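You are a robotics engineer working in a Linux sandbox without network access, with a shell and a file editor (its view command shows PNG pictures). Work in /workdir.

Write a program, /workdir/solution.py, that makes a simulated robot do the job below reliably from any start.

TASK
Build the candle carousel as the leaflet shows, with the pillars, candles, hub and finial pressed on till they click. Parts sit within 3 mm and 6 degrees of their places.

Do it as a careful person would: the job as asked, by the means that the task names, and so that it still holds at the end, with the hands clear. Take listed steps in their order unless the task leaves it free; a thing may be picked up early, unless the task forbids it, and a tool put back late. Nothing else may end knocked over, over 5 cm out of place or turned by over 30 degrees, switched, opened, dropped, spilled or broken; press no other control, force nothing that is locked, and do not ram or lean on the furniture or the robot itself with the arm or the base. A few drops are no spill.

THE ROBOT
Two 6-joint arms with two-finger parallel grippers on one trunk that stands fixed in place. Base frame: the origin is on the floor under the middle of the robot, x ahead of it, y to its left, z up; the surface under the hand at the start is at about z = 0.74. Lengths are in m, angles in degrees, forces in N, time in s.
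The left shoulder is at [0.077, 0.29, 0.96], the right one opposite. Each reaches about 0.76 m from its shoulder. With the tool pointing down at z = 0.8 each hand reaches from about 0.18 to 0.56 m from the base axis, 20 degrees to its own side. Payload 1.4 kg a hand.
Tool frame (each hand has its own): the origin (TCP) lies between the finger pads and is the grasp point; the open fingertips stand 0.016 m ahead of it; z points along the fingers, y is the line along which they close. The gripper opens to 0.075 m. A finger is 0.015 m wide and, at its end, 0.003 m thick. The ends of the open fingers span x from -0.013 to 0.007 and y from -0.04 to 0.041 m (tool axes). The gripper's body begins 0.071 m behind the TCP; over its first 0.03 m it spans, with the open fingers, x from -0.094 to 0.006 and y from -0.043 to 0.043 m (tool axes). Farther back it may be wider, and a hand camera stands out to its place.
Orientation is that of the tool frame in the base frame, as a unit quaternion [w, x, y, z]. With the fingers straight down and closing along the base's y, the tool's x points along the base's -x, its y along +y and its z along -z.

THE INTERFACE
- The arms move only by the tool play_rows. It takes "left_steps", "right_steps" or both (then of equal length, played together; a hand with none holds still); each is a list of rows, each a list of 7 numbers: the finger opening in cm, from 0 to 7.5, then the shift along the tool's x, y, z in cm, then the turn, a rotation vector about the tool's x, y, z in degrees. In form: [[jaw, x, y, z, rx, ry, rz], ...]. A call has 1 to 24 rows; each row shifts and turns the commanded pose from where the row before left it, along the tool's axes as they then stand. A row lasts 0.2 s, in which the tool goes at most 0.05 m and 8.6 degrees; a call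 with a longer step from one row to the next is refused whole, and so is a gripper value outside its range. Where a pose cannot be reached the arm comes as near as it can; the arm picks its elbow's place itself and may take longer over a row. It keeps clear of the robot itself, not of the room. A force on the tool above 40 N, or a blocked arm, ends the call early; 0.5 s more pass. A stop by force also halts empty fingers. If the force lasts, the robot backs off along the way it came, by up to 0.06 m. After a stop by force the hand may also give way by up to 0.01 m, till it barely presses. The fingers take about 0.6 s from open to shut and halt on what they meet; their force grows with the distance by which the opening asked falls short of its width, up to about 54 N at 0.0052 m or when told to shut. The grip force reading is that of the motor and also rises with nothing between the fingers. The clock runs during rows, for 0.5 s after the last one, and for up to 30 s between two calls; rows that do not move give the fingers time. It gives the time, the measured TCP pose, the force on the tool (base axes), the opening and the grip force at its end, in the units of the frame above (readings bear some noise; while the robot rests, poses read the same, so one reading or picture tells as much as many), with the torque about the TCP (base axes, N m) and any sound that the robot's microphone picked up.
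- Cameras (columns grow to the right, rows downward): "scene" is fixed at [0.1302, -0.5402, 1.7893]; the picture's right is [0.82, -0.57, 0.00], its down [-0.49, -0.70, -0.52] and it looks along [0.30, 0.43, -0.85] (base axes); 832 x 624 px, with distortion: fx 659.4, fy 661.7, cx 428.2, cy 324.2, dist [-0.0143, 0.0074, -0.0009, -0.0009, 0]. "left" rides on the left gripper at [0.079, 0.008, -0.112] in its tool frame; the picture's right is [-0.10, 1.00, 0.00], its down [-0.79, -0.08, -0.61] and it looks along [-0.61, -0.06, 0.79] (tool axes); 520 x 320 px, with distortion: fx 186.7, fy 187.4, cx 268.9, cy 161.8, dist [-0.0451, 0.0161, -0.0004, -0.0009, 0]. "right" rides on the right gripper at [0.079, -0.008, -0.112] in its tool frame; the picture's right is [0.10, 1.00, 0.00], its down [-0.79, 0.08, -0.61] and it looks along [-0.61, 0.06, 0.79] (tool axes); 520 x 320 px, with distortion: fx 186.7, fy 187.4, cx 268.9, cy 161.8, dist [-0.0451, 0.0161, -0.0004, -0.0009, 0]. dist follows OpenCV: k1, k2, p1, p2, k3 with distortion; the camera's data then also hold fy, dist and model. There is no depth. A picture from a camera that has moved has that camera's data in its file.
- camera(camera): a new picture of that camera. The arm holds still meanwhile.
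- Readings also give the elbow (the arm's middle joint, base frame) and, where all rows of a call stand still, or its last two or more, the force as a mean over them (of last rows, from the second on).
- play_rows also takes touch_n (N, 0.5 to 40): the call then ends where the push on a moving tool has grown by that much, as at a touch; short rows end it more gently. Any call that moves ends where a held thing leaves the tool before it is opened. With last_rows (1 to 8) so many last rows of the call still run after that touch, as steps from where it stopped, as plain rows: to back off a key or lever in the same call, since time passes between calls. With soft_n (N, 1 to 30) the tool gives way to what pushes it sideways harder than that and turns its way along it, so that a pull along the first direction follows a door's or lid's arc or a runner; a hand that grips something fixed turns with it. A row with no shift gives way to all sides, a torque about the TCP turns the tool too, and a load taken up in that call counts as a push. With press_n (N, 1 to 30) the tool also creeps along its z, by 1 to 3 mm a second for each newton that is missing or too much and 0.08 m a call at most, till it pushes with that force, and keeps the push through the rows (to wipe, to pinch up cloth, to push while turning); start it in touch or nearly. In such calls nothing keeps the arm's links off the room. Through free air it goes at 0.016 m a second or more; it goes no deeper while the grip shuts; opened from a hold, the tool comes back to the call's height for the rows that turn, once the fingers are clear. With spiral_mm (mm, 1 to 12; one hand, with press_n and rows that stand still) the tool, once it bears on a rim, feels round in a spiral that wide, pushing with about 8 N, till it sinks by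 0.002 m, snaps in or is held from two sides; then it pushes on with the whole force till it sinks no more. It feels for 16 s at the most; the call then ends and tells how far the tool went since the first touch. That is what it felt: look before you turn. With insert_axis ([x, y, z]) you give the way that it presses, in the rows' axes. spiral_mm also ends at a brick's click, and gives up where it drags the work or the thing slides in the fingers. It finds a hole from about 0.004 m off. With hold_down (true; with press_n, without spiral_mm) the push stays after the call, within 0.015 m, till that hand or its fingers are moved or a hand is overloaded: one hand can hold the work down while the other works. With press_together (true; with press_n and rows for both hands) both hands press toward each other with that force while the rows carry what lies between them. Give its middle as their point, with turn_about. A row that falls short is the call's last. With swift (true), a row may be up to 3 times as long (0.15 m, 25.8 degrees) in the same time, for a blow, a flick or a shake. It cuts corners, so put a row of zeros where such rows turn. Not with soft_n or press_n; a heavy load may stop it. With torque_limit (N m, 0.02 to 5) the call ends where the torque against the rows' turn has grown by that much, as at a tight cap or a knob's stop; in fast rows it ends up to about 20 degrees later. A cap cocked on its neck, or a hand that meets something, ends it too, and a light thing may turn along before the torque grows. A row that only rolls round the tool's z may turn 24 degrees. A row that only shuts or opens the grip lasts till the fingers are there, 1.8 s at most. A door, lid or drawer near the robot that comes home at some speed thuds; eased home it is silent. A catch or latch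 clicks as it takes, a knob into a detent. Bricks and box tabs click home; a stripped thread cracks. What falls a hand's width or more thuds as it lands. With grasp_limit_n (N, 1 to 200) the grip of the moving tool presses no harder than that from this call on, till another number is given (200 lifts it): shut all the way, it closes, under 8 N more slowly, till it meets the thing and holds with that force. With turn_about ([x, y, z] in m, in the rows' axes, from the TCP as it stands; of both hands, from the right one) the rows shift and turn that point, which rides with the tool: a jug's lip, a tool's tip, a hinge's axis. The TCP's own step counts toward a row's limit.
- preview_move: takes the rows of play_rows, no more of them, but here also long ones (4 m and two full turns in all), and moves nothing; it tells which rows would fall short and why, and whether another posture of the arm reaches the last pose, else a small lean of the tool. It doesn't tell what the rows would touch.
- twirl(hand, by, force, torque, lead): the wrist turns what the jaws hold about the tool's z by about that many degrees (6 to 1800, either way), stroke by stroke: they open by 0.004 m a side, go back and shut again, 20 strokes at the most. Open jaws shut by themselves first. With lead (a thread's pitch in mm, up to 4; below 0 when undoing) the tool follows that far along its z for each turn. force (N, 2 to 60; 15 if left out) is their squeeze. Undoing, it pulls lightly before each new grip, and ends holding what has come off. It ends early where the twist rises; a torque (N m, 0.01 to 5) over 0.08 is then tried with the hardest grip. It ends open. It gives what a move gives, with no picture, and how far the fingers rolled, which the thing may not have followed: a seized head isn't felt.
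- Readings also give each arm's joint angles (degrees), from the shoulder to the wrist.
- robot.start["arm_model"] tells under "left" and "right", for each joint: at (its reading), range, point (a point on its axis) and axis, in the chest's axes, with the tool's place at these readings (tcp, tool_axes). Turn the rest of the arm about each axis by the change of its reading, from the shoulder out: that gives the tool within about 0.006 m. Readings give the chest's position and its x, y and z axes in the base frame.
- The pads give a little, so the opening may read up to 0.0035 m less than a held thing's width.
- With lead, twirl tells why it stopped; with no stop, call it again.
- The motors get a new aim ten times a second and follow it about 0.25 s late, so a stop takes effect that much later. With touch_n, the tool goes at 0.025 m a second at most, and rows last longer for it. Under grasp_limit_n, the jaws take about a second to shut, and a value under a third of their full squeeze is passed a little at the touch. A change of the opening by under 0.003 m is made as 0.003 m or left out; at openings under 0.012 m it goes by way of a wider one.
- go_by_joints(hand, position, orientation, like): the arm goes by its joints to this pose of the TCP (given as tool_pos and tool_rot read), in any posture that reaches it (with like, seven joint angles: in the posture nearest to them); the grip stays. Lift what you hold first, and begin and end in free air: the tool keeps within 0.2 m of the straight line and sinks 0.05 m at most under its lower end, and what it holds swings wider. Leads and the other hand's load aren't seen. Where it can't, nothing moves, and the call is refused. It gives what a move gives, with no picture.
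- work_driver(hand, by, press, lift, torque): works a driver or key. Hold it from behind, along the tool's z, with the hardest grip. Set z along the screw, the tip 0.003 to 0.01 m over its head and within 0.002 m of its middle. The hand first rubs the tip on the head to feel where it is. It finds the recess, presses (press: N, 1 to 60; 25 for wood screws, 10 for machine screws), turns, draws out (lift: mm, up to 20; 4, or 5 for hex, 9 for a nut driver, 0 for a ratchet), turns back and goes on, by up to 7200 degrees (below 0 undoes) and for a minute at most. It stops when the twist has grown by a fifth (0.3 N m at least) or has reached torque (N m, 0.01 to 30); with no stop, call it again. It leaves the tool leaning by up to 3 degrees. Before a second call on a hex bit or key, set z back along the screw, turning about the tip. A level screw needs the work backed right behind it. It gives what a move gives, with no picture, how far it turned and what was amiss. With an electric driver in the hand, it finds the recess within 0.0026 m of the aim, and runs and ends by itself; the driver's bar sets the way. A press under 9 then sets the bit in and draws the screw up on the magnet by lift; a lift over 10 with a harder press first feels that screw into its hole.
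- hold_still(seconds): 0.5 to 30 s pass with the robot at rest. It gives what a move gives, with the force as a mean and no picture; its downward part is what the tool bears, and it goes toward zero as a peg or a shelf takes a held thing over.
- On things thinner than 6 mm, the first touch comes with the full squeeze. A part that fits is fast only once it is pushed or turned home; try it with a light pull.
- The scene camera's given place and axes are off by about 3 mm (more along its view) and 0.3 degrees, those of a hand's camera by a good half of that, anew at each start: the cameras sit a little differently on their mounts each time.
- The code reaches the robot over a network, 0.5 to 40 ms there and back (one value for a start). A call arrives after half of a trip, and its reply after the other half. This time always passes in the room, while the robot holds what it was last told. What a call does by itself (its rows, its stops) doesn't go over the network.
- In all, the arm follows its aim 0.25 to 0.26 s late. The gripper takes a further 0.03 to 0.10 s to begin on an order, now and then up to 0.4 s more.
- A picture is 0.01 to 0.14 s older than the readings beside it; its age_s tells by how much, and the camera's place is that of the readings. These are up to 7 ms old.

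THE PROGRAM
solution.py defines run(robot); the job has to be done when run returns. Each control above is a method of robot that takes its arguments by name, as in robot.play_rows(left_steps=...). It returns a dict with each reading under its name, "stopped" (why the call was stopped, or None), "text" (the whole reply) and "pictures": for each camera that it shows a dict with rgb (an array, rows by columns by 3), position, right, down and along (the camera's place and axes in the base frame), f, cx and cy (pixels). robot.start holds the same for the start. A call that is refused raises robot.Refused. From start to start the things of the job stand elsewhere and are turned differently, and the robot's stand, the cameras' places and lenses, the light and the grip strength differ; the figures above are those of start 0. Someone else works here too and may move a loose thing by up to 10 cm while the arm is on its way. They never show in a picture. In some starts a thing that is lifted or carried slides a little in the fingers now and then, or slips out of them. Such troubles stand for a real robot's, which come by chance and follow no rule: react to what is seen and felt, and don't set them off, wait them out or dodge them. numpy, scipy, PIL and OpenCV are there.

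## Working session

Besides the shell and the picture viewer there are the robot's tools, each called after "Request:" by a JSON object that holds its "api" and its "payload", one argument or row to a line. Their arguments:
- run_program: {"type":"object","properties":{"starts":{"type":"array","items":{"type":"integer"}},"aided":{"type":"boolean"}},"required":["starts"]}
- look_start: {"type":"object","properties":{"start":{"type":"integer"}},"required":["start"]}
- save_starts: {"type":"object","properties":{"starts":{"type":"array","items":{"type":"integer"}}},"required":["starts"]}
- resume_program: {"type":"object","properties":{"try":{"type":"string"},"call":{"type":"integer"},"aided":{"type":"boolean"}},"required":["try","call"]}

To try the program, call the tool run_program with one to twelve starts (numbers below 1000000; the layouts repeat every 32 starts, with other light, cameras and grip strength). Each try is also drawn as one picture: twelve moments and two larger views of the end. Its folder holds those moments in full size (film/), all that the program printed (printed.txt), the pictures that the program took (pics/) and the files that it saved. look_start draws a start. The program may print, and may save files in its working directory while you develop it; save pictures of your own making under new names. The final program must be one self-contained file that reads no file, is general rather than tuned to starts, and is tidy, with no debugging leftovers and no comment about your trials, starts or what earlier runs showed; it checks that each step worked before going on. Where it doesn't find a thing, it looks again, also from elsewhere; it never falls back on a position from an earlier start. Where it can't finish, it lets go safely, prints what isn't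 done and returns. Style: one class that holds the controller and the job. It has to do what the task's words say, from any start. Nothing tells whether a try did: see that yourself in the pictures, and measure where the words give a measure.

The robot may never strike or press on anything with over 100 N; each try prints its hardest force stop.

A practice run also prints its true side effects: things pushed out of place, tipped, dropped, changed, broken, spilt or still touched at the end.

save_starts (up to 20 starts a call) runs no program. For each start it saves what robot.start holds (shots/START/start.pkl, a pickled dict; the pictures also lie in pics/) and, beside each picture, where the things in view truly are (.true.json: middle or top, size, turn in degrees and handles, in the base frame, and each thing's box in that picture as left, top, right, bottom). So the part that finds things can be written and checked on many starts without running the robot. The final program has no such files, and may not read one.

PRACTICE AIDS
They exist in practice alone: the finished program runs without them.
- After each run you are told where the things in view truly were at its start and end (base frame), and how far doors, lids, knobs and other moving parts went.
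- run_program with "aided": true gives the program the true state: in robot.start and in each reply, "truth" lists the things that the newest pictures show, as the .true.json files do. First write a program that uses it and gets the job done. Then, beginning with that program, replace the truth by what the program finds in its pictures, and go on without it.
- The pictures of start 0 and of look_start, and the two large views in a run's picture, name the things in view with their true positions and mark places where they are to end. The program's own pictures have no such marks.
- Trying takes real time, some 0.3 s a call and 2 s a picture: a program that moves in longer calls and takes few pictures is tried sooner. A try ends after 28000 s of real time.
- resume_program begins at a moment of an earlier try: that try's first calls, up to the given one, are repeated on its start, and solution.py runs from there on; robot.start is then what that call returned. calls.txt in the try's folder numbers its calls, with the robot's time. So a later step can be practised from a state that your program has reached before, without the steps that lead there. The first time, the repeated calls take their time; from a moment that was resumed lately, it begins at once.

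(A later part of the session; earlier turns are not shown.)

```bash
cd /workdir && cat src/a_geometry.py src/a2_kinematics.py src/b_shapes.py src/b2_parts.py
```

```text
import math
from dataclasses import dataclass, field

import cv2
import numpy as np
from scipy.spatial import ConvexHull
from scipy.spatial.transform import Rotation

MM = 1e-3
DEG = math.pi / 180
X, Y, Z = np.eye(3)
HANDS = ("left", "right")

# ---------------------------------------------------------------- poses


def unit(v):
    return v / np.maximum(np.linalg.norm(v, axis=-1, keepdims=True), 1e-12)


def skew(v):
    return np.cross(np.eye(3), np.asarray(v, float)[..., None, :])


def rot(v):
    """Rotation matrices of rotation vectors."""
    v = np.asarray(v, float)
    return cv2.Rodrigues(v)[0] if v.ndim == 1 else Rotation.from_rotvec(v.reshape(-1, 3)).as_matrix().reshape(
        v.shape + (3,))


def rotvec(R):
    return Rotation.from_matrix(R).as_rotvec()


def pose(p=(0, 0, 0), R=np.eye(3)):
    """Homogeneous poses from positions and rotation matrices."""
    p = np.asarray(p)
    T = np.zeros(max(p.shape[:-1], R.shape[:-2], key=len) + (4, 4))
    T[..., :3, :3], T[..., :3, 3], T[..., 3, 3] = R, p, 1
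    return T


def inv(T):
    return pose(-T[:3, :3].T @ T[:3, 3], T[:3, :3].T)


def apply(T, points):
    return np.asarray(points) @ T[:3, :3].T + T[:3, 3]


def about(axis, angles):
    """Rotation matrices about a unit axis."""
    k, angles = skew(axis), np.asarray(angles)[..., None, None]
    return np.eye(3) + np.sin(angles) * k + (1 - np.cos(angles)) * (k @ k)


def spin(angle):
    return pose(R=about(Z, angle))


def nudged(T, d):
    """T shifted by d[:3] and turned about its own origin by d[3:], in the outer axes."""
    return pose(T[..., :3, 3] + d[..., :3], rot(d[..., 3:]) @ T[..., :3, :3])


def gap(A, B):
    """The nudge that takes pose A to pose B."""
    return np.r_[B[:3, 3] - A[:3, 3], rotvec(B[:3, :3] @ A[:3, :3].T)]


def line(start, end, stride):
    """Poses in even steps along the straight way from one pose to another."""
    way = gap(start, end)
    count = math.ceil(max(np.linalg.norm(way[:3]) / stride, np.linalg.norm(way[3:]) / (stride * 6), 0.5))
    return list(nudged(start, np.linspace(0, 1, count + 1)[1:, None] * way))


def raised(T, height):
    return pose(Z * height) @ T


def swing(a, b):
    """The smallest rotation that takes direction a to direction b."""
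    axis = np.cross(a, b)
    return rot(unit(axis) * math.atan2(np.linalg.norm(axis), a @ b))


def yaw_of(T):
    return math.atan2(T[1, 0], T[0, 0])


def tilt_of(T):
    return math.acos(np.clip(T[2, 2], -1, 1))


def wrap(angle, period=2 * math.pi):
    return (angle + period / 2) % period - period / 2


def polar(radius, angle, z=0.0):
    return np.array([radius * math.cos(angle), radius * math.sin(angle), z])


def hand_axes(heading, pitch=0.0):
    """Tool axes with level jaws; a positive pitch swings the fingers from down toward the heading."""
    return about(Z, heading) @ about(-Y, pitch) @ np.diag([-1.0, 1, -1])
from a_geometry import *
# ---------------------------------------------------------------- arm kinematics

SIDE = {"left": -1, "right": 1}
SHOULDER = np.array([0.0201, 0, 0.0409])                    # from the first joint
UPPER_ARM, FOREARM, WRIST_LINK = 0.264, np.array([0.245, 0, 0.06]), 0.0741
WRIST_TO_TCP = np.array([0.0441, 0, 0.1663])                # tool axes
FLANGE_TO_TOOL = np.array([[0, 0, 1], [0, 1, 0], [-1, 0, 0.0]])
JOINT_RANGE = np.array([(-110, 110), (-30, 118), (2, 175), (-88, 88), (2, 178), (-118, 118)]) * DEG


def linkage(arm, q):
    """Points and axes of the six joints, and the tool's pose, for an array of joint angles."""
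    side, q = SIDE[arm.name], np.moveaxis(q, -1, 0)
    turret = about(Z, side * q[0])
    upper = turret @ about(Y, q[1])
    fore = upper @ about(Y, q[2] - math.pi / 2)
    link = fore @ about(Y, q[3])
    wrist = link @ about(Z, -side * (q[4] - math.pi / 2))
    tool = wrist @ about(X, side * q[5]) @ FLANGE_TO_TOOL
    shoulder = arm.foot + turret @ SHOULDER
    elbow = shoulder + UPPER_ARM * upper[..., 2]
    knuckle = elbow + fore @ FOREARM
    centre = knuckle + WRIST_LINK * link[..., 0]
    points = np.stack([arm.foot + 0 * centre, shoulder, elbow, knuckle, centre, centre], -2)
    axes = np.stack([side * turret[..., 2], *[turret[..., 1]] * 3, -side * link[..., 2], side * wrist[..., 0]], -2)
    return points, axes, pose(centre + tool @ WRIST_TO_TCP, tool)


def joints_for(arm, T):
    """Joint angles for an array of tool poses, and how far (rad) they stay from limits and full stretch."""
    side = SIDE[arm.name]
    centre = T[..., :3, 3] - T[..., :3, :3] @ WRIST_TO_TCP - arm.foot
    heading = np.arctan2(centre[..., 1], centre[..., 0])
    M = about(Z, -heading) @ T[..., :3, :3] @ FLANGE_TO_TOOL.T
    pitch, swivel = np.arctan2(-M[..., 2, 0], M[..., 0, 0]), np.arcsin(np.clip(M[..., 1, 0], -1, 1))
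    roll = np.arctan2(-M[..., 1, 2], M[..., 1, 1])
    out = np.hypot(centre[..., 0], centre[..., 1]) - SHOULDER[0] - WRIST_LINK * np.cos(pitch)
    up = centre[..., 2] - SHOULDER[2] + WRIST_LINK * np.sin(pitch)
    length, kink = np.linalg.norm(FOREARM), math.atan2(FOREARM[2], FOREARM[0])
    cosine = (out ** 2 + up ** 2 - UPPER_ARM ** 2 - length ** 2) / (2 * UPPER_ARM * length)
    bend = np.arccos(np.clip(cosine, -1, 1))
    q2 = np.arctan2(out, up) - np.arctan2(length * np.sin(bend), UPPER_ARM + length * np.cos(bend))
    q3 = bend + kink
    q = np.stack([side * heading, q2, q3, pitch - q2 - q3 + math.pi / 2, math.pi / 2 - side * swivel, side * roll], -1)
    room = np.minimum(q - JOINT_RANGE[:, 0], JOINT_RANGE[:, 1] - q).min(-1)
    return q, np.minimum(room, np.where(cosine < 1, 0.5 * (bend - 12 * DEG), -cosine))


# The readings miss joint offsets, sag under the arm's weight, offsets of tool and foot, and a passing slack.
LINK_MASSES = ((2, 0.65), (3, 0.6), (4, 0.35), (5, 0.7))     # the joint at which each lies, kg
SAG = np.array([0, 0, 0.5, 1.0]) * DEG                      # per N m, joints 2 to 5
SLACK = np.r_[[0.7 * MM] * 3, [0.25 * DEG] * 3]
ARM_SPREAD = np.r_[np.array([1, 1, 1, 2.5, 2.5, 2.5]) * DEG, np.array([0.15, 0.2, 1, 1.5]) * DEG,
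                   [1.5 * MM] * 3, [0.5 * DEG] * 3, [5 * MM] * 3, [0.4 * DEG] * 3, SLACK]


def error_basis(arm, q):
    """How each of the errors above nudges the tool at these joint angles."""
    points, axes, T = linkage(arm, q)
    tcp, R = T[..., :3, 3], T[..., :3, :3]
    jacobian = np.concatenate([np.cross(axes, tcp[..., None, :] - points), axes], -1).swapaxes(-1, -2)
    centres = np.concatenate([points[..., :5, :], (tcp - R @ [0.044, 0, 0.1])[..., None, :]], -2)
    torque = sum((np.cross(centres[..., at, None, :] - points, -9.81 * mass * Z) * axes).sum(-1) * (np.arange(6) < at)
                 for at, mass in LINK_MASSES)
    tool, foot, same = (np.tile(np.eye(6), q.shape[:-1] + (1, 1)) for _ in range(3))
    tool[..., :3, :3] = tool[..., 3:, 3:] = R
    foot[..., :3, 3:] = -skew(tcp - arm.foot)
    return np.concatenate([jacobian, (jacobian * torque[..., None, :])[..., 1:5], tool, foot, same], -1)


def reading_for(arm, T):
    """What the arm reads when its tool truly has the poses T."""
    reading = T
    for _ in range(2):
        reading = nudged(T, -error_basis(arm, joints_for(arm, reading)[0]) @ arm.hand.error)
    return reading


GIVE = np.array([0.75, 0.75, 0.75, 6.3, 6.3, 6.3]) * DEG     # of the soft joints, per N m


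def straining(arm, tool, point, force):
    """The commands under which the soft arm, its tool truly at this pose, bears straight down at a point."""
    points, axes, _ = linkage(arm, joints_for(arm, tool)[0])
    torques = np.multiply.outer(force, np.cross(point - points, axes)[:, 2])
    return linkage(arm, joints_for(arm, reading_for(arm, tool))[0] + torques * GIVE)[2]


def tool_pose(reply, name):
    return pose(reply[name + "_tool_pos"], Rotation.from_quat(np.roll(reply[name + "_tool_rot"], -1)).as_matrix())
from a2_kinematics import *
# ---------------------------------------------------------------- shapes

TABLE, PALE, TAN, BROWN, RED, BRASS, GREEN, DARK, HOLE, STEEL, PAPER = range(11)

# Each material's colour on upward and on upright faces, in a balanced picture.
COLOURS = np.array([[(112, 135, 108), (112, 135, 108)], [(215, 188, 140), (170, 140, 95)],
                    [(190, 142, 88), (120, 82, 40)], [(135, 88, 58), (75, 47, 28)], [(185, 55, 50), (135, 30, 26)],
                    [(175, 135, 40), (115, 82, 20)], [(45, 95, 48), (28, 62, 28)], [(60, 60, 60), (45, 44, 43)],
                    [(40, 24, 12), (40, 24, 12)], [(150, 145, 135), (105, 95, 82)], [(205, 200, 190)] * 2], float)


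@dataclass
class Shape:
    """A solid made of upright cone frusta and convex hulls, with sample points on its edges."""
    cones: np.ndarray           # rows of x, y, z0, z1, r0, r1, material
    planes: np.ndarray          # hull by face by (normal, offset)
    hull_material: np.ndarray
    edge_points: np.ndarray
    edge_tangents: np.ndarray
    flanks: np.ndarray          # rows of cone index, share of its height
    spacing: float
    centre: np.ndarray
    radius: float


def lathe(profile, material, at=(0, 0)):
    """Frusta of a turned body from (z, radius[, material]) stations in mm."""
    return [(*at, a[0], b[0], a[1], b[1], a[2] if len(a) > 2 else material)
            for a, b in zip(profile, profile[1:]) if b[0] > a[0] + 1e-6]


def round_hole(z, radius, at=(0, 0)):
    return lathe([(z - 0.1, radius), (z + 0.1, radius)], HOLE, at)


def prism(outline, z0, z1, material, T=np.eye(4)):
    """A convex outline (mm) drawn out from z0 to z1, then moved by T."""
    return apply(T, [(*p, z) for z in (z0, z1) for p in outline]), material


def box(x0, x1, y0, y1, z0, z1, material, T=np.eye(4)):
    return prism([(x0, y0), (x1, y0), (x1, y1), (x0, y1)], z0, z1, material, T)


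def square_hole(z, half, T):
    return box(-half, half, -half, half, z - 0.1, z + 0.1, HOLE, T)


def samples(length, spacing, least=1):
    count = max(least, round(length / spacing))
    return (np.arange(count) + 0.5) / count


def make_shape(cones=(), hulls=(), spacing=1.5):
    points, tangents, flanks, planes, rims = [], [], [], [], set()
    for index, (x, y, z0, z1, r0, r1, material) in enumerate(cones):
        for z, r in [(z1, r1)] if material == HOLE else [(z0, r0), (z1, r1)]:
            if r > 1 and (x, y, z, r) not in rims:
                rims.add((x, y, z, r))
                a = 2 * math.pi * samples(2 * math.pi * r, spacing, 20)
                points.append(np.c_[x + r * np.cos(a), y + r * np.sin(a), z + 0 * a])
                tangents.append(np.c_[-np.sin(a), np.cos(a), 0 * a])
        if z1 - z0 > 1:
            flanks += [(index, s) for s in samples(z1 - z0, spacing)]
    for corners, material in hulls:
        faces = ConvexHull(corners).equations
        faces = faces[np.unique(faces.round(4), axis=0, return_index=True)[1]]
        planes.append(np.vstack([faces * [1, 1, 1, MM], np.tile([0, 0, 0, -1], (20 - len(faces), 1))]))
        n = len(corners) // 2
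        edges = [(n + i, n + (i + 1) % n) for i in range(n)]
        if material != HOLE:
            edges += [(i, (i + 1) % n) for i in range(n)] + [(i, n + i) for i in range(n)]
        for i, j in edges:
            s = samples(np.linalg.norm(corners[j] - corners[i]), spacing, 4 if material == HOLE else 1)
            points.append(corners[i] + s[:, None] * (corners[j] - corners[i]))
            tangents.append(np.tile(unit(corners[j] - corners[i]), (len(s), 1)))
    points = np.vstack(points) * MM
    centre = (points.min(0) + points.max(0)) / 2
    planes = np.array(planes).reshape(-1, 20, 4)
    used = np.abs(planes[..., :3]).sum((0, 2)) > 0
    return Shape(np.array(cones, float).reshape(-1, 7) * ([MM] * 6 + [1]), planes[:, used],
                 np.array([m for _, m in hulls], int), points, np.vstack(tangents),
                 np.array(flanks).reshape(-1, 2), spacing * MM, centre,
                 np.linalg.norm(points - centre, axis=1).max() + 3 * MM)


def hit_cones(cones, origin, rays):
    """Distance, normal and material of each ray's first hit on the frusta."""
    x, y, z0, z1, r0, r1, material = cones.T
    slope = (r1 - r0) / (z1 - z0)
    ox, oy, r = origin[0] - x, origin[1] - y, r0 + slope * (origin[2] - z0)
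    dx, dy, dz = rays.T[:, :, None]
    dz = np.where(np.abs(dz) < 1e-9, 1e-9, dz)
    a = dx * dx + dy * dy - (slope * dz) ** 2
    b = dx * ox + dy * oy - r * slope * dz
    disc = b * b - a * (ox * ox + oy * oy - r * r)
    side = (-b - np.sqrt(np.maximum(disc, 0))) / np.where(np.abs(a) < 1e-12, 1e-12, a)
    z = origin[2] + side * dz
    side = np.where((disc > 0) & (z >= z0) & (z <= z1) & (side > 0), side, np.inf)
    cap = (np.where(dz < 0, z1, z0) - origin[2]) / dz
    on_cap = (ox + cap * dx) ** 2 + (oy + cap * dy) ** 2 <= np.where(dz < 0, r1, r0) ** 2
    t = np.minimum(side, np.where(on_cap & (cap > 0), cap, np.inf))
    k, i = t.argmin(1), np.arange(len(rays))
    t = t[i, k]
    outward = unit(np.c_[ox[k], oy[k]] + np.minimum(t, 9)[:, None] * rays[:, :2])
    normal = np.where((side[i, k] == t)[:, None], unit(np.c_[outward, -slope[k]]), -np.sign(dz) * Z)
    return t, normal, material[k].astype(int)


def hit_hulls(planes, material, origin, rays):
    """Distance, normal and material of each ray's first hit on the convex hulls."""
    rate = np.einsum("nk,hfk->nhf", rays, planes[..., :3])
    t = -(planes[..., :3] @ origin + planes[..., 3]) / np.where(np.abs(rate) < 1e-12, 1e-12, rate)
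    enters = np.where(rate < 0, t, -np.inf)
    near, far = enters.max(2), np.where(rate >= 0, t, np.inf).min(2)
    near = np.where((near < far) & (near > 0), near, np.inf)
    k, i = near.argmin(1), np.arange(len(rays))
    return near[i, k], planes[k, enters[i, k].argmax(1), :3], material[k]


def cast(solids, origin, rays):
    """First hits of unit rays on (shape, pose) pairs: distance, solid index, material, normal."""
    n = len(rays)
    depth, owner = np.full(n, np.inf), np.full(n, -1)
    material, normal = np.full(n, TABLE), np.tile(Z, (n, 1))
    for index, (shape, T) in enumerate(solids):
        to_centre = apply(T, shape.centre) - origin
        reach = to_centre @ to_centre - shape.radius ** 2
        near = np.flatnonzero(rays @ to_centre > (math.sqrt(reach) if reach > 0 else -np.inf))
        if not len(near):
            continue
        local = (origin - T[:3, 3]) @ T[:3, :3], rays[near] @ T[:3, :3]
        hits = [hit_cones(shape.cones, *local)] if len(shape.cones) else []
        if len(shape.planes):
            hits.append(hit_hulls(shape.planes, shape.hull_material, *local))
        for t, facing, kind in hits:
            first = t < depth[near]
            rows = near[first]
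            depth[rows], owner[rows], material[rows] = t[first], index, kind[first]
            normal[rows] = facing[first] @ T[:3, :3].T
    return depth, owner, material, normal


def outline_points(shape, eye):
    """Edge and silhouette samples, with tangents, of a shape seen from a point in its own frame."""
    if not len(shape.flanks):
        return shape.edge_points, shape.edge_tangents
    x, y, z0, z1, r0, r1, _ = shape.cones[shape.flanks[:, 0].astype(int)].T
    share, slope = shape.flanks[:, 1], (r1 - r0) / (z1 - z0)
    cosine = (r0 + slope * (eye[2] - z0)) / np.hypot(eye[0] - x, eye[1] - y)
    points, tangents = [shape.edge_points], [shape.edge_tangents]
    for sign in (-1, 1):
        a = np.arctan2(eye[1] - y, eye[0] - x) + sign * np.arccos(np.clip(cosine, -1, 1))
        r, exists = r0 + share * (r1 - r0), np.abs(cosine) < 1
        points.append(np.c_[x + r * np.cos(a), y + r * np.sin(a), z0 + share * (z1 - z0)][exists])
        tangents.append(unit(np.c_[slope * np.cos(a), slope * np.sin(a), 1 + 0 * a])[exists])
    return np.vstack(points), np.vstack(tangents)
from b_shapes import *
# ---------------------------------------------------------------- the kit, in mm

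TABLE_Z = 0.74
THIRDS = np.arange(3) * 120 * DEG
SIXTHS = np.arange(6) * 60 * DEG
PILLAR_SPOTS = [tuple(polar(72, a + 90 * DEG)[:2]) for a in THIRDS]
CUP_SPOTS = [tuple(polar(98, a + 30 * DEG)[:2]) for a in THIRDS]
TREE_SPOTS = [tuple(polar(34, a + 90 * DEG)[:2]) for a in THIRDS]
RACK_ROWS = {"tree": (-55, 4.4, 10.3), "candle": (0, 7.6, 6), "pillar": (55, 4.5, 10)}     # x, hole radius, foot z
RACK_COLUMNS = (-52, 0, 52)
TRAY_HOLES = [(x, y) for x in (-75, 75) for y in (-75, 0, 75)]
BLADE = [(40.6, 7.4), (61.3, 17.4), (103, 22.3), (108.6, 16.9)]


def kit_shapes():
    base = lathe([(0, 115), (16, 115)], BROWN) + lathe([(16, 8.8), (24.5, 8.8)], BRASS) + round_hole(24.5, 3.9)
    yoke = lathe([(9.7, 13.7), (24.4, 13.7)], BROWN) + round_hole(24.4, 4.1)
    turntable = lathe([(0, 3.5, STEEL), (23.7, 3.5), (23.7, 52), (32.5, 52), (32.5, 7.1), (118.5, 7.1), (118.5, 8.1),
                       (128.7, 8.1), (128.7, 3.7, STEEL), (197, 3.7)], PALE)
    for pillar, cup, tree in zip(PILLAR_SPOTS, CUP_SPOTS, TREE_SPOTS):
        base += round_hole(16, 4.7, pillar) + round_hole(31, 7.3, cup)
        base += lathe([(16, 14.4), (19, 14.4), (19, 9.6), (31, 9.6)], BRASS, cup)
        yoke += lathe([(0, 14.8), (9.7, 14.8)], BROWN, pillar) + round_hole(9.7, 5, pillar)
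        turntable += round_hole(32.5, 4, tree)
    rails = [box(x - 14, x + 14, -105.5, 105.5, 6, 24.3, TAN) for x in (-75, 75)]
    blade = prism(BLADE + [(x, -y) for x, y in BLADE[::-1]], -0.8, 0.8, PALE, pose((0, 0, 5.5), rot(X * 30 * DEG)))
    return {
        "base": make_shape(base, spacing=3),
        "rack": make_shape([cone for x, r, _ in RACK_ROWS.values() for y in RACK_COLUMNS
                            for cone in round_hole(19.3, r, (x, y))], [box(-78, 78, -75, 75, 0, 19.3, TAN)], 3),
        "block": make_shape(round_hole(28.3, 4.5), [box(-40, 40, -40, 40, 0, 28.3, TAN)], 3),
        "tray": make_shape([], [box(-95.5, 95.5, -105.5, 105.5, 0, 6, TAN)] + rails
                           + [square_hole(24.3, 3.6, pose((*at, 0))) for at in TRAY_HOLES], 3),
        "turntable": make_shape(turntable, spacing=2),
        "tree": make_shape(lathe([(0, 3.6, BROWN), (9, 3.6), (9, 13.1), (32, 10.4), (32, 11.2), (42, 7.8), (63, 0.5)],
                                 GREEN)),
        "pillar": make_shape(lathe([(0, 4.2), (8.5, 4.2), (8.5, 8.6), (14.5, 8.6, RED), (18.5, 8.6), (23.5, 8.6),
                                    (28, 6.5), (33.5, 8.2), (39, 6.8), (75, 8), (111, 6.8), (116.5, 8.2), (122, 6.5),
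                                    (126.5, 8.6), (131.5, 8.6, RED), (135.5, 8.6), (140.5, 8.6), (140.5, 4.4),
                                    (150, 4.4)], PALE)),
        "candle": make_shape(lathe([(0, 6.9), (67, 6.9), (71, 4)], RED)),
        "yoke": make_shape(yoke, [box(0, 72, -14.8, 14.8, 0, 9.7, BROWN, spin(a + 90 * DEG)) for a in THIRDS], 2),
        "hub": make_shape(lathe([(0, 20), (11.7, 20), (11.7, 28), (28.8, 28), (28.8, 2.9), (41.5, 2.9)], RED),
                          [square_hole(28.8, 3.7, spin(a) @ pose((19, 0, 0))) for a in SIXTHS]),
        "vane": make_shape([], [box(-3.3, 3.3, -3.3, 3.3, -12, 0, PALE), box(-4.5, 42.3, -4.9, 4.9, 0, 10.7, PALE),
                                blade]),
        "finial": make_shape(lathe([(0, 8.2), (9, 8.2), (25, 9.5), (34, 6), (46, 0.6)], BRASS)),
    }


SHAPES = kit_shapes()
```

```bash
cd /workdir && cat src/c_camera.py src/d_fit.py src/e_body.py
```

```text
from b2_parts import *
# ---------------------------------------------------------------- frames and cameras


@dataclass(eq=False)
class Frame:
    """A pose in a parent frame: an anchor, nudged by an error that has its rows in the joint estimate.

    A frame with a shape is a thing; `seat` is the place in the carousel that the thing fills.
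    """
    anchor: np.ndarray
    parent: "Frame" = None
    kind: str = ""
    shape: Shape = None
    rows: np.ndarray = field(default_factory=lambda: np.zeros(0, int))
    error: np.ndarray = field(default_factory=lambda: np.zeros(0))
    basis: np.ndarray = field(default_factory=lambda: np.zeros((6, 0)))
    seat: object = None

    @property
    def local(self):
        return nudged(self.anchor, self.basis @ self.error) if len(self.error) else self.anchor

    @property
    def T(self):
        return self.local if self.parent is None else self.parent.T @ self.local


def spread(shift, turn, height=None, yaw=None):
    """Standard deviations from mm and degrees; height and yaw may differ from the rest."""
    return np.array([shift * MM, shift * MM, (shift if height is None else height) * MM,
                     turn * DEG, turn * DEG, (turn if yaw is None else yaw) * DEG])


def lineage(frame):
    """The frame and its ancestors, each with its parent's and its own pose in the base frame."""
    above = lineage(frame.parent) if frame.parent is not None else []
    outer = above[0][2] if above else np.eye(4)
    return [(frame, outer, outer @ frame.local)] + above


@dataclass(eq=False)
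class View:
    """One picture with its lens and its camera (axes: right, down, along)."""
    image: np.ndarray
    K: np.ndarray
    dist: np.ndarray
    camera: Frame
    cache: dict = field(default_factory=dict)

    @property
    def T(self):
        return self.camera.T


def camera_pose(picture):
    u, _, v = np.linalg.svd(np.column_stack([picture[axis] for axis in ("right", "down", "along")]))
    return pose(picture["position"], u @ v)


def balanced(rgb):
    """The picture with exposure and colour cast evened out on the table top."""
    image = np.asarray(rgb, np.float32)
    few = image[::4, ::4].reshape(-1, 3) + 1
    greenness = np.log(few[:, 1] ** 2 / (few[:, 0] * few[:, 2]))
    top = few[(greenness > 0.25) & (greenness < 0.7) & (few[:, 1] > 1.03 * few[:, 0]) & (few[:, 1] > 60)]
    return image * (COLOURS[TABLE, 0] / np.median(top, 0)).astype(np.float32) if len(top) > 100 else image


def make_view(picture, camera):
    K = np.array([[picture["f"], 0, picture["cx"]], [0, picture.get("fy", picture["f"]), picture["cy"]], [0, 0, 1]])
    return View(balanced(picture["rgb"]), K, np.array(picture.get("dist", np.zeros(5)), float), camera)


def to_pixels(view, local):
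    """Pixels of points given in the camera's axes; points behind it land outside the picture."""
    depth = np.maximum(local[..., 2], 1e-3)
    x, y = np.clip(local[..., 0] / depth, -2.2, 2.2), np.clip(local[..., 1] / depth, -2.2, 2.2)
    x = np.where(depth > 5e-3, x, 2.2)
    k1, k2, p1, p2, k3 = view.dist
    r = x * x + y * y
    radial = 1 + r * (k1 + r * (k2 + r * k3))
    u = view.K[0, 0] * (x * radial + 2 * p1 * x * y + p2 * (r + 2 * x * x)) + view.K[0, 2]
    v = view.K[1, 1] * (y * radial + p1 * (r + 2 * y * y) + 2 * p2 * x * y) + view.K[1, 2]
    return np.stack([u, v], -1)


def project(view, points):
    return to_pixels(view, apply(inv(view.T), points))


def pixel_rays(view, pixels):
    flat = cv2.undistortPoints(np.asarray(pixels, float).reshape(-1, 1, 2), view.K, view.dist).reshape(-1, 2)
    return unit(np.c_[flat, np.ones(len(flat))]) @ view.T[:3, :3].T


def in_picture(view, pixels, border=3):
    height, width = view.image.shape[:2]
    return ((pixels >= border) & (pixels <= [width - 1 - border, height - 1 - border])).all(-1)


def sample(image, pixels):
    """Bilinear samples of an image at an array of pixels."""
    flat = pixels.reshape(-1, 2).astype(np.float32)
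    grid = np.resize(flat, (len(flat) // 256 + 1, 256, 2))
    values = cv2.remap(image, grid, None, cv2.INTER_LINEAR, borderMode=cv2.BORDER_REPLICATE)
    return values.reshape(-1, *image.shape[2:])[:len(flat)].reshape(pixels.shape[:-1] + image.shape[2:])


def gradients(view, blur):
    """Colour gradients along the picture's columns and rows."""
    if blur not in view.cache:
        smooth = cv2.GaussianBlur(view.image, (0, 0), blur)
        view.cache[blur] = [cv2.Scharr(smooth, -1, *order) / 32 for order in ((1, 0), (0, 1))]
    return view.cache[blur]
from c_camera import *
# ---------------------------------------------------------------- fitting outlines to pictures


@dataclass
class Outline:
    """The visible edge samples of one thing in one view, with the colour step expected at each."""
    view: View
    thing: Frame
    points: np.ndarray
    normals: np.ndarray
    filters: np.ndarray
    index: np.ndarray
    offsets: np.ndarray = None
    trust: np.ndarray = None


def shade(material, normal, rays):
    """The colours of surfaces; lacquered tops gleam when seen at a flat angle."""
    upness = np.clip(normal[:, 2:], -0.4, 1)
    colour = COLOURS[material, 1] + upness * (COLOURS[material, 0] - COLOURS[material, 1])
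    gleam = np.minimum(3 * (1 - np.abs(rays[:, 2:])) ** 5, 0.9) * (upness > 0.9) * (material == RED)[:, None]
    return colour + gleam * (COLOURS[PAPER, 0] - colour)


def outlines(view, wanted, things, pitch=2.5, reach=2):
    """Outlines of the wanted things, as far as the other things leave them in sight."""
    things = list(things) + [thing for thing in wanted if thing not in things]
    solids = [(thing.shape, thing.T) for thing in things]
    eye, parts = view.T[:3, 3], []
    for thing in wanted:
        T = solids[things.index(thing)][1]
        points, tangents = outline_points(thing.shape, apply(inv(T), eye))
        spots = apply(T, points)
        pixels = project(view, spots)
        along = project(view, spots + 1e-4 * tangents @ T[:3, :3].T) - pixels
        density = np.linalg.norm(along, axis=1) * thing.shape.spacing / 1e-4 / pitch
        keep = np.flatnonzero((np.diff(np.floor(np.cumsum(np.minimum(density, 1))), prepend=0) > 0)
                              & in_picture(view, pixels))
        parts.append((keep, points[keep], spots[keep], pixels[keep], unit(along[keep]) @ [[0, 1], [-1, 0]],
                      np.full(len(keep), things.index(thing))))
    if not parts or not sum(len(part[0]) for part in parts):
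        return []
    index, points, spots, pixels, normals, owner = (np.concatenate(column) for column in zip(*parts))
    seen = cast(solids, eye, unit(spots - eye))[0] > np.linalg.norm(spots - eye, axis=1) - 1.5 * MM
    index, points, pixels, normals, owner = (a[seen] for a in (index, points, pixels, normals, owner))
    if not len(index):
        return []
    sides, colours = [], []
    for sign in (-1, 1):
        rays = pixel_rays(view, pixels + 1.2 * sign * normals)
        sides.append(cast(solids, eye, rays))
        behind = sample(view.image, pixels + sign * (reach + 1.5) * normals)
        colours.append(np.where(np.isin(sides[-1][2], (TABLE, PAPER))[:, None] & (sides[-1][1] != owner)[:, None],
                                behind, shade(*sides[-1][2:], rays)))
    before, after = colours
    step, level = after - before, (after + before) / 2
    size = np.linalg.norm(level, axis=1, keepdims=True)
    along_level = (step * level).sum(1, keepdims=True) * level / size ** 2
    filters = step - 0.8 * along_level
    contrast = (filters * step).sum(1)
    good = contrast > (0.085 * size[:, 0] + 3) ** 2
    good &= (sides[0][1] == owner) | (sides[1][1] == owner)
    for side in sides:
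        good &= (side[1] == owner) | (side[2] != DARK)
    filters = filters / np.maximum(contrast, 1e-9)[:, None]
    chosen = [(thing, good & (owner == things.index(thing))) for thing in wanted]
    return [Outline(view, thing, points[rows], normals[rows], filters[rows], index[rows])
            for thing, rows in chosen if rows.any()]


def edge_strength(outline, pixels, blur):
    """How much of its expected colour step each sample meets at these pixels (sample by trial)."""
    across, down = (sample(g, pixels) for g in gradients(outline.view, blur))
    slope = across * outline.normals[:, None, :1] + down * outline.normals[:, None, 1:]
    return np.einsum("ntc,nc->nt", slope, outline.filters) * 2.5 * math.hypot(blur, 1.1)


def outline_pixels(outline):
    return project(outline.view, apply(outline.thing.T, outline.points))


def match(outline, reach):
    """Find the best fitting edge within about `reach` pixels of each sample."""
    steps = np.arange(-reach - 1.5, reach + 1.51, 0.5)
    pixels = outline_pixels(outline)[:, None] + steps[:, None] * outline.normals[:, None]
    strength = edge_strength(outline, pixels, 0.6)
    left, mid, right = strength[:, :-2], strength[:, 1:-1], strength[:, 2:]
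    merit = np.where((mid >= left) & (mid > right), np.clip(mid, 0, 0.7), 0)
    k, i = (merit * np.exp(-0.5 * (steps[1:-1] / reach) ** 2)).argmax(1), np.arange(len(merit))
    left, mid, right = left[i, k], mid[i, k], right[i, k]
    outline.offsets = steps[k + 1] + 0.25 * np.clip((right - left) / np.maximum(2 * mid - left - right, 1e-6), -1, 1)
    outline.trust = np.clip((merit[i, k] - 0.15) / 0.4, 0, 1)


def pixel_rates(outline):
    """For each frame that moves this outline in its picture: pixels along the normals per unit of its error."""
    view = outline.view
    chain, eyes = lineage(outline.thing), lineage(view.camera)
    spots, R = apply(chain[0][2], outline.points), eyes[0][2][:3, :3]
    local = apply(inv(eyes[0][2]), spots)
    here = to_pixels(view, local)
    rate = np.stack([((to_pixels(view, local + 1e-5 * axis) - here) * outline.normals).sum(1)
                     for axis in (X, Y, Z)], 1) @ R.T / 1e-5
    rates = {}
    for sign, line in ((1, chain), (-1, eyes)):
        for frame, outer, T in line:
            block = np.c_[rate @ outer[:3, :3], np.cross(spots - T[:3, 3], rate) @ outer[:3, :3]]
            rates[frame] = rates.get(frame, 0) + sign * block @ frame.basis
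    return rates


def edge_equations(found, free, reach):
    """The outlines matched to edges: rates by the free frames' errors, offsets in pixels, and trust."""
    blocks = []
    for outline in found:
        match(outline, reach)
        rates = pixel_rates(outline)
        blocks.append(np.hstack([rates.get(frame, np.zeros((len(outline.points), len(frame.rows))))
                                 for frame in free]))
    return (np.vstack(blocks), *(np.concatenate([getattr(o, name) for o in found]) for name in ("offsets", "trust")))


def agreement(found, thing=None):
    """The share of edge samples that lie on a fitting edge, and how many samples there are."""
    hits = [o.trust * (np.abs(o.offsets) < 1.0) for o in found if thing is None or o.thing is thing]
    hits = np.concatenate(hits) if hits else np.zeros(0)
    return (float(hits.mean()) if len(hits) else 0.0), len(hits)


def best_turn(view, found, degrees):
    """The turn of the camera about its own axes at which the outlines meet most edges."""
    local = [apply(inv(view.T) @ o.thing.T, o.points) for o in found]
    ticks = np.arange(-degrees, degrees + 0.01, 0.6)
    turns = np.array([(a, b, c) for a in ticks for b in ticks if a * a + b * b <= degrees ** 2 + 0.1
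                      for c in (-0.4 * degrees, 0, 0.4 * degrees)]) * DEG
    matrices = Rotation.from_rotvec(turns).as_matrix()
    merit = sum(np.clip(edge_strength(o, to_pixels(view, np.einsum("nj,tjk->ntk", points, matrices)), 1.5),
                        0, 0.7).sum(0) for o, points in zip(found, local))
    return turns[(merit * (1 - 0.15 * (turns ** 2).sum(1) / (degrees * DEG) ** 2)).argmax()]
from d_fit import *
# ---------------------------------------------------------------- the robot's body and its clearance

# Sections of a finger in mm: z, the range of x, and how far its faces lie outside the jaw's gap.
FINGER = np.array([(16, -6.3, 3.8, 0, 3.3), (-5, -22.4, 3, 0, 7.3), (-53.5, -76, 7.8, 4.9, 21), (-72, -90, 8, 5, 23)])
TRUNK = make_shape([cone for y in (-300, 300) for cone in lathe([(866, 55), (990, 55)], DARK, (60, y))],
                   [box(-100, 166, -430, 430, 700, 866, DARK)], 100)
FAR = 0.04      # a clearance that counts as free


def finger_shape(sign):
    rings = [[(x0, sign * inner, z), (x1, sign * inner, z), (x1, sign * outer, z), (x0, sign * outer, z)]
             for z, x0, x1, inner, outer in FINGER]
    return make_shape([], [(np.array(b + a), DARK) for a, b in zip(rings, rings[1:])], 2)


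def finger_balls():
    """Balls (x, y, z, radius) that fill the finger on the +y side of a shut gripper."""
    balls = []
    for z in (14.3, 10, 5, -1, -8, -17, -28, -42, -60):
        x0, x1, inner, outer = (np.interp(-z, -FINGER[:, 0], column) for column in FINGER.T[1:])
        radius = (outer - inner) / 2
        count = round((x1 - x0) / (2 * radius + 3)) + 1
        balls += [(x, inner + radius, z, radius) for x in np.linspace(x0 + radius, x1 - radius, count)]
    return np.array(balls) * MM


FINGER_SHAPES = [finger_shape(1), finger_shape(-1)]
PALM_SHAPE = make_shape([], [box(-94, 6, -43, 43, -100, -64, DARK)], 4)
FINGER_BALLS = finger_balls()
HAND_BALLS = np.array([(x, y, -83, 20) for x in (-82, -57, -32, -8) for y in (-32, 0, 32)]
                      + [(-44, 0, z, 36) for z in (-115, -145, -175)]
                      + [(x, 0, -122, 14) for x in (0, 20, 40, 60)] + [(85, 0, -120, 27)]) * MM


def hand_balls(opening):
    finger = FINGER_BALLS + [0, opening / 2, 0, 0]
    return np.vstack([finger, finger * [1, -1, 1, 1], HAND_BALLS])


def load_balls(load):
    """Balls on the edges of a held thing, in tool axes."""
    points = outline_points(load.shape, X)[0]
    points = points[np.unique((points / (7 * MM)).round(), axis=0, return_index=True)[1]]
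    return np.c_[apply(load.local, points), np.full(len(points), 2 * MM)]


def body_balls(arm, q, balls):
    """Centres (posture by ball) and radii of the balls that ride on the tool and of those on the links."""
    points, axes, T = linkage(arm, q)
    shoulder, elbow, knuckle, centre = (points[:, k] for k in (1, 2, 3, 4))
    links = [(elbow + share * (shoulder - elbow), 55) for share in (0, 0.3)]
    links += [(knuckle + share * (elbow - knuckle), 50) for share in (0, 0.25, 0.5, 0.75)]
    motor = -0.055 * SIDE[arm.name] * axes[:, 4]
    links += [(centre + motor, 42), ((centre + knuckle) / 2 + motor, 42)]
    riding = balls[:, :3] @ T[:, :3, :3].transpose(0, 2, 1) + T[:, None, :3, 3]
    return (np.concatenate([riding, np.stack([p for p, _ in links], 1)], 1),
            np.r_[balls[:, 3], [r * MM for _, r in links]])


def distance(shape, points):
    """How far points in its own frame lie outside a shape (an underestimate near sharp corners)."""
    best = np.full(len(points), np.inf)
    radial = {}
    for x, y, z0, z1, r0, r1, material in shape.cones:
        if material != HOLE:
            if (x, y) not in radial:
                radial[x, y] = np.hypot(points[:, 0] - x, points[:, 1] - y)
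            level = np.clip(points[:, 2], z0, z1)
            out = radial[x, y] - r0 - (r1 - r0) * (level - z0) / (z1 - z0)
            best = np.minimum(best, np.hypot(np.maximum(out, 0), points[:, 2] - level))
    for planes in shape.planes[shape.hull_material != HOLE]:
        best = np.minimum(best, (points @ planes[:, :3].T + planes[:, 3]).max(1))
    return best


def clearance(centres, radii, solids):
    """For each posture, the least gap (up to FAR) between its balls and the table or the (shape, pose) pairs."""
    gaps = np.minimum(centres[..., 2] - TABLE_Z - radii, FAR)
    flat, radii = centres.reshape(-1, 3), np.broadcast_to(radii, gaps.shape).ravel()
    gaps, xs = gaps.ravel(), np.ascontiguousarray(flat.T)
    for shape, T in solids:
        outline = apply(T, shape.edge_points)
        low, high = outline.min(0) - FAR, outline.max(0) + FAR
        near = np.flatnonzero((xs[2] - radii < high[2]) & (np.abs(2 * xs[1] - low[1] - high[1])
                                                          < high[1] - low[1] + 2 * radii))
        near = near[np.abs(2 * xs[0, near] - low[0] - high[0]) < high[0] - low[0] + 2 * radii[near]]
        if len(near):
            gaps[near] = np.minimum(gaps[near], distance(shape, apply(inv(T), flat[near])) - radii[near])
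    return gaps.reshape(centres.shape[:2]).min(1)


PARKED = np.array([-55, -5, 75, 65, 90, 0]) * DEG
BULK = np.array([(0, 0, -10, 50), (-45, 0, -65, 75), (-44, 0, -150, 45), (85, 0, -120, 35)]) * MM


def stride_for(room):
    return np.clip(0.008 + 0.9 * room, 0.01, 0.042)


def posture_path(arm, corners):
    """Postures along straight lines in joint space, and a length in which the tool's turn counts too."""
    q = np.vstack([corners[0]] + [np.linspace(a, b, math.ceil(np.abs((b - a) * LEVERS).sum() / 0.025) + 2)[1:]
                                  for a, b in zip(corners, corners[1:])])
    T = linkage(arm, q)[2]
    turns = np.linalg.norm(np.diff(T[:, :3, :3], axis=0), axis=(1, 2)) / math.sqrt(2)
    steps = np.maximum(np.linalg.norm(np.diff(T[:, :3, 3], axis=0), axis=1), 0.3 * turns)
    return q, np.r_[0, np.cumsum(np.maximum(steps, 0.2 * np.abs(np.diff(q, axis=0)).max(1)) + 1e-6)]


LEVERS = np.array([0.5, 0.4, 0.35, 0.2, 0.15, 0.1])


def via_postures(arm, start, goal):
    """Batches of ever more roundabout choices of postures to pass between two poses."""
    def within_reach(*tools):
        q, slack = joints_for(arm, np.array(tools))
        return [list(q)] if slack.min() > 3 * DEG else []

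    def lifted(T, height, back):
        return raised(T, height) @ pose(-back * Z)

    plans = [[]]
    for top in (0, 0.87, 0.95, 1.02):
        for back in (0, 0.06):
            plans += within_reach(*(lifted(T, max(0.03, top - T[2, 3] - back), back) for T in (start, goal)))
    yield plans
    rng, ends = np.random.default_rng(0), joints_for(arm, np.array([start, goal]))[0]
    for _ in range(5):
        plans = []
        for _ in range(40):
            out, back = (within_reach(lifted(T, *rng.uniform(0, (0.16, 0.1)))) for T in (start, goal))
            middle = ends[0] + rng.random(6) * (ends[1] - ends[0]) + rng.normal(0, 12 * DEG, 6)
            middle[1:3] += rng.random() * (PARKED[1:3] - middle[1:3])
            middle = np.clip(middle, JOINT_RANGE[:, 0] + 8 * DEG, JOINT_RANGE[:, 1] - 8 * DEG)
            plans.append(sum(out, []) + [middle] + sum(back, []))
        yield plans
```

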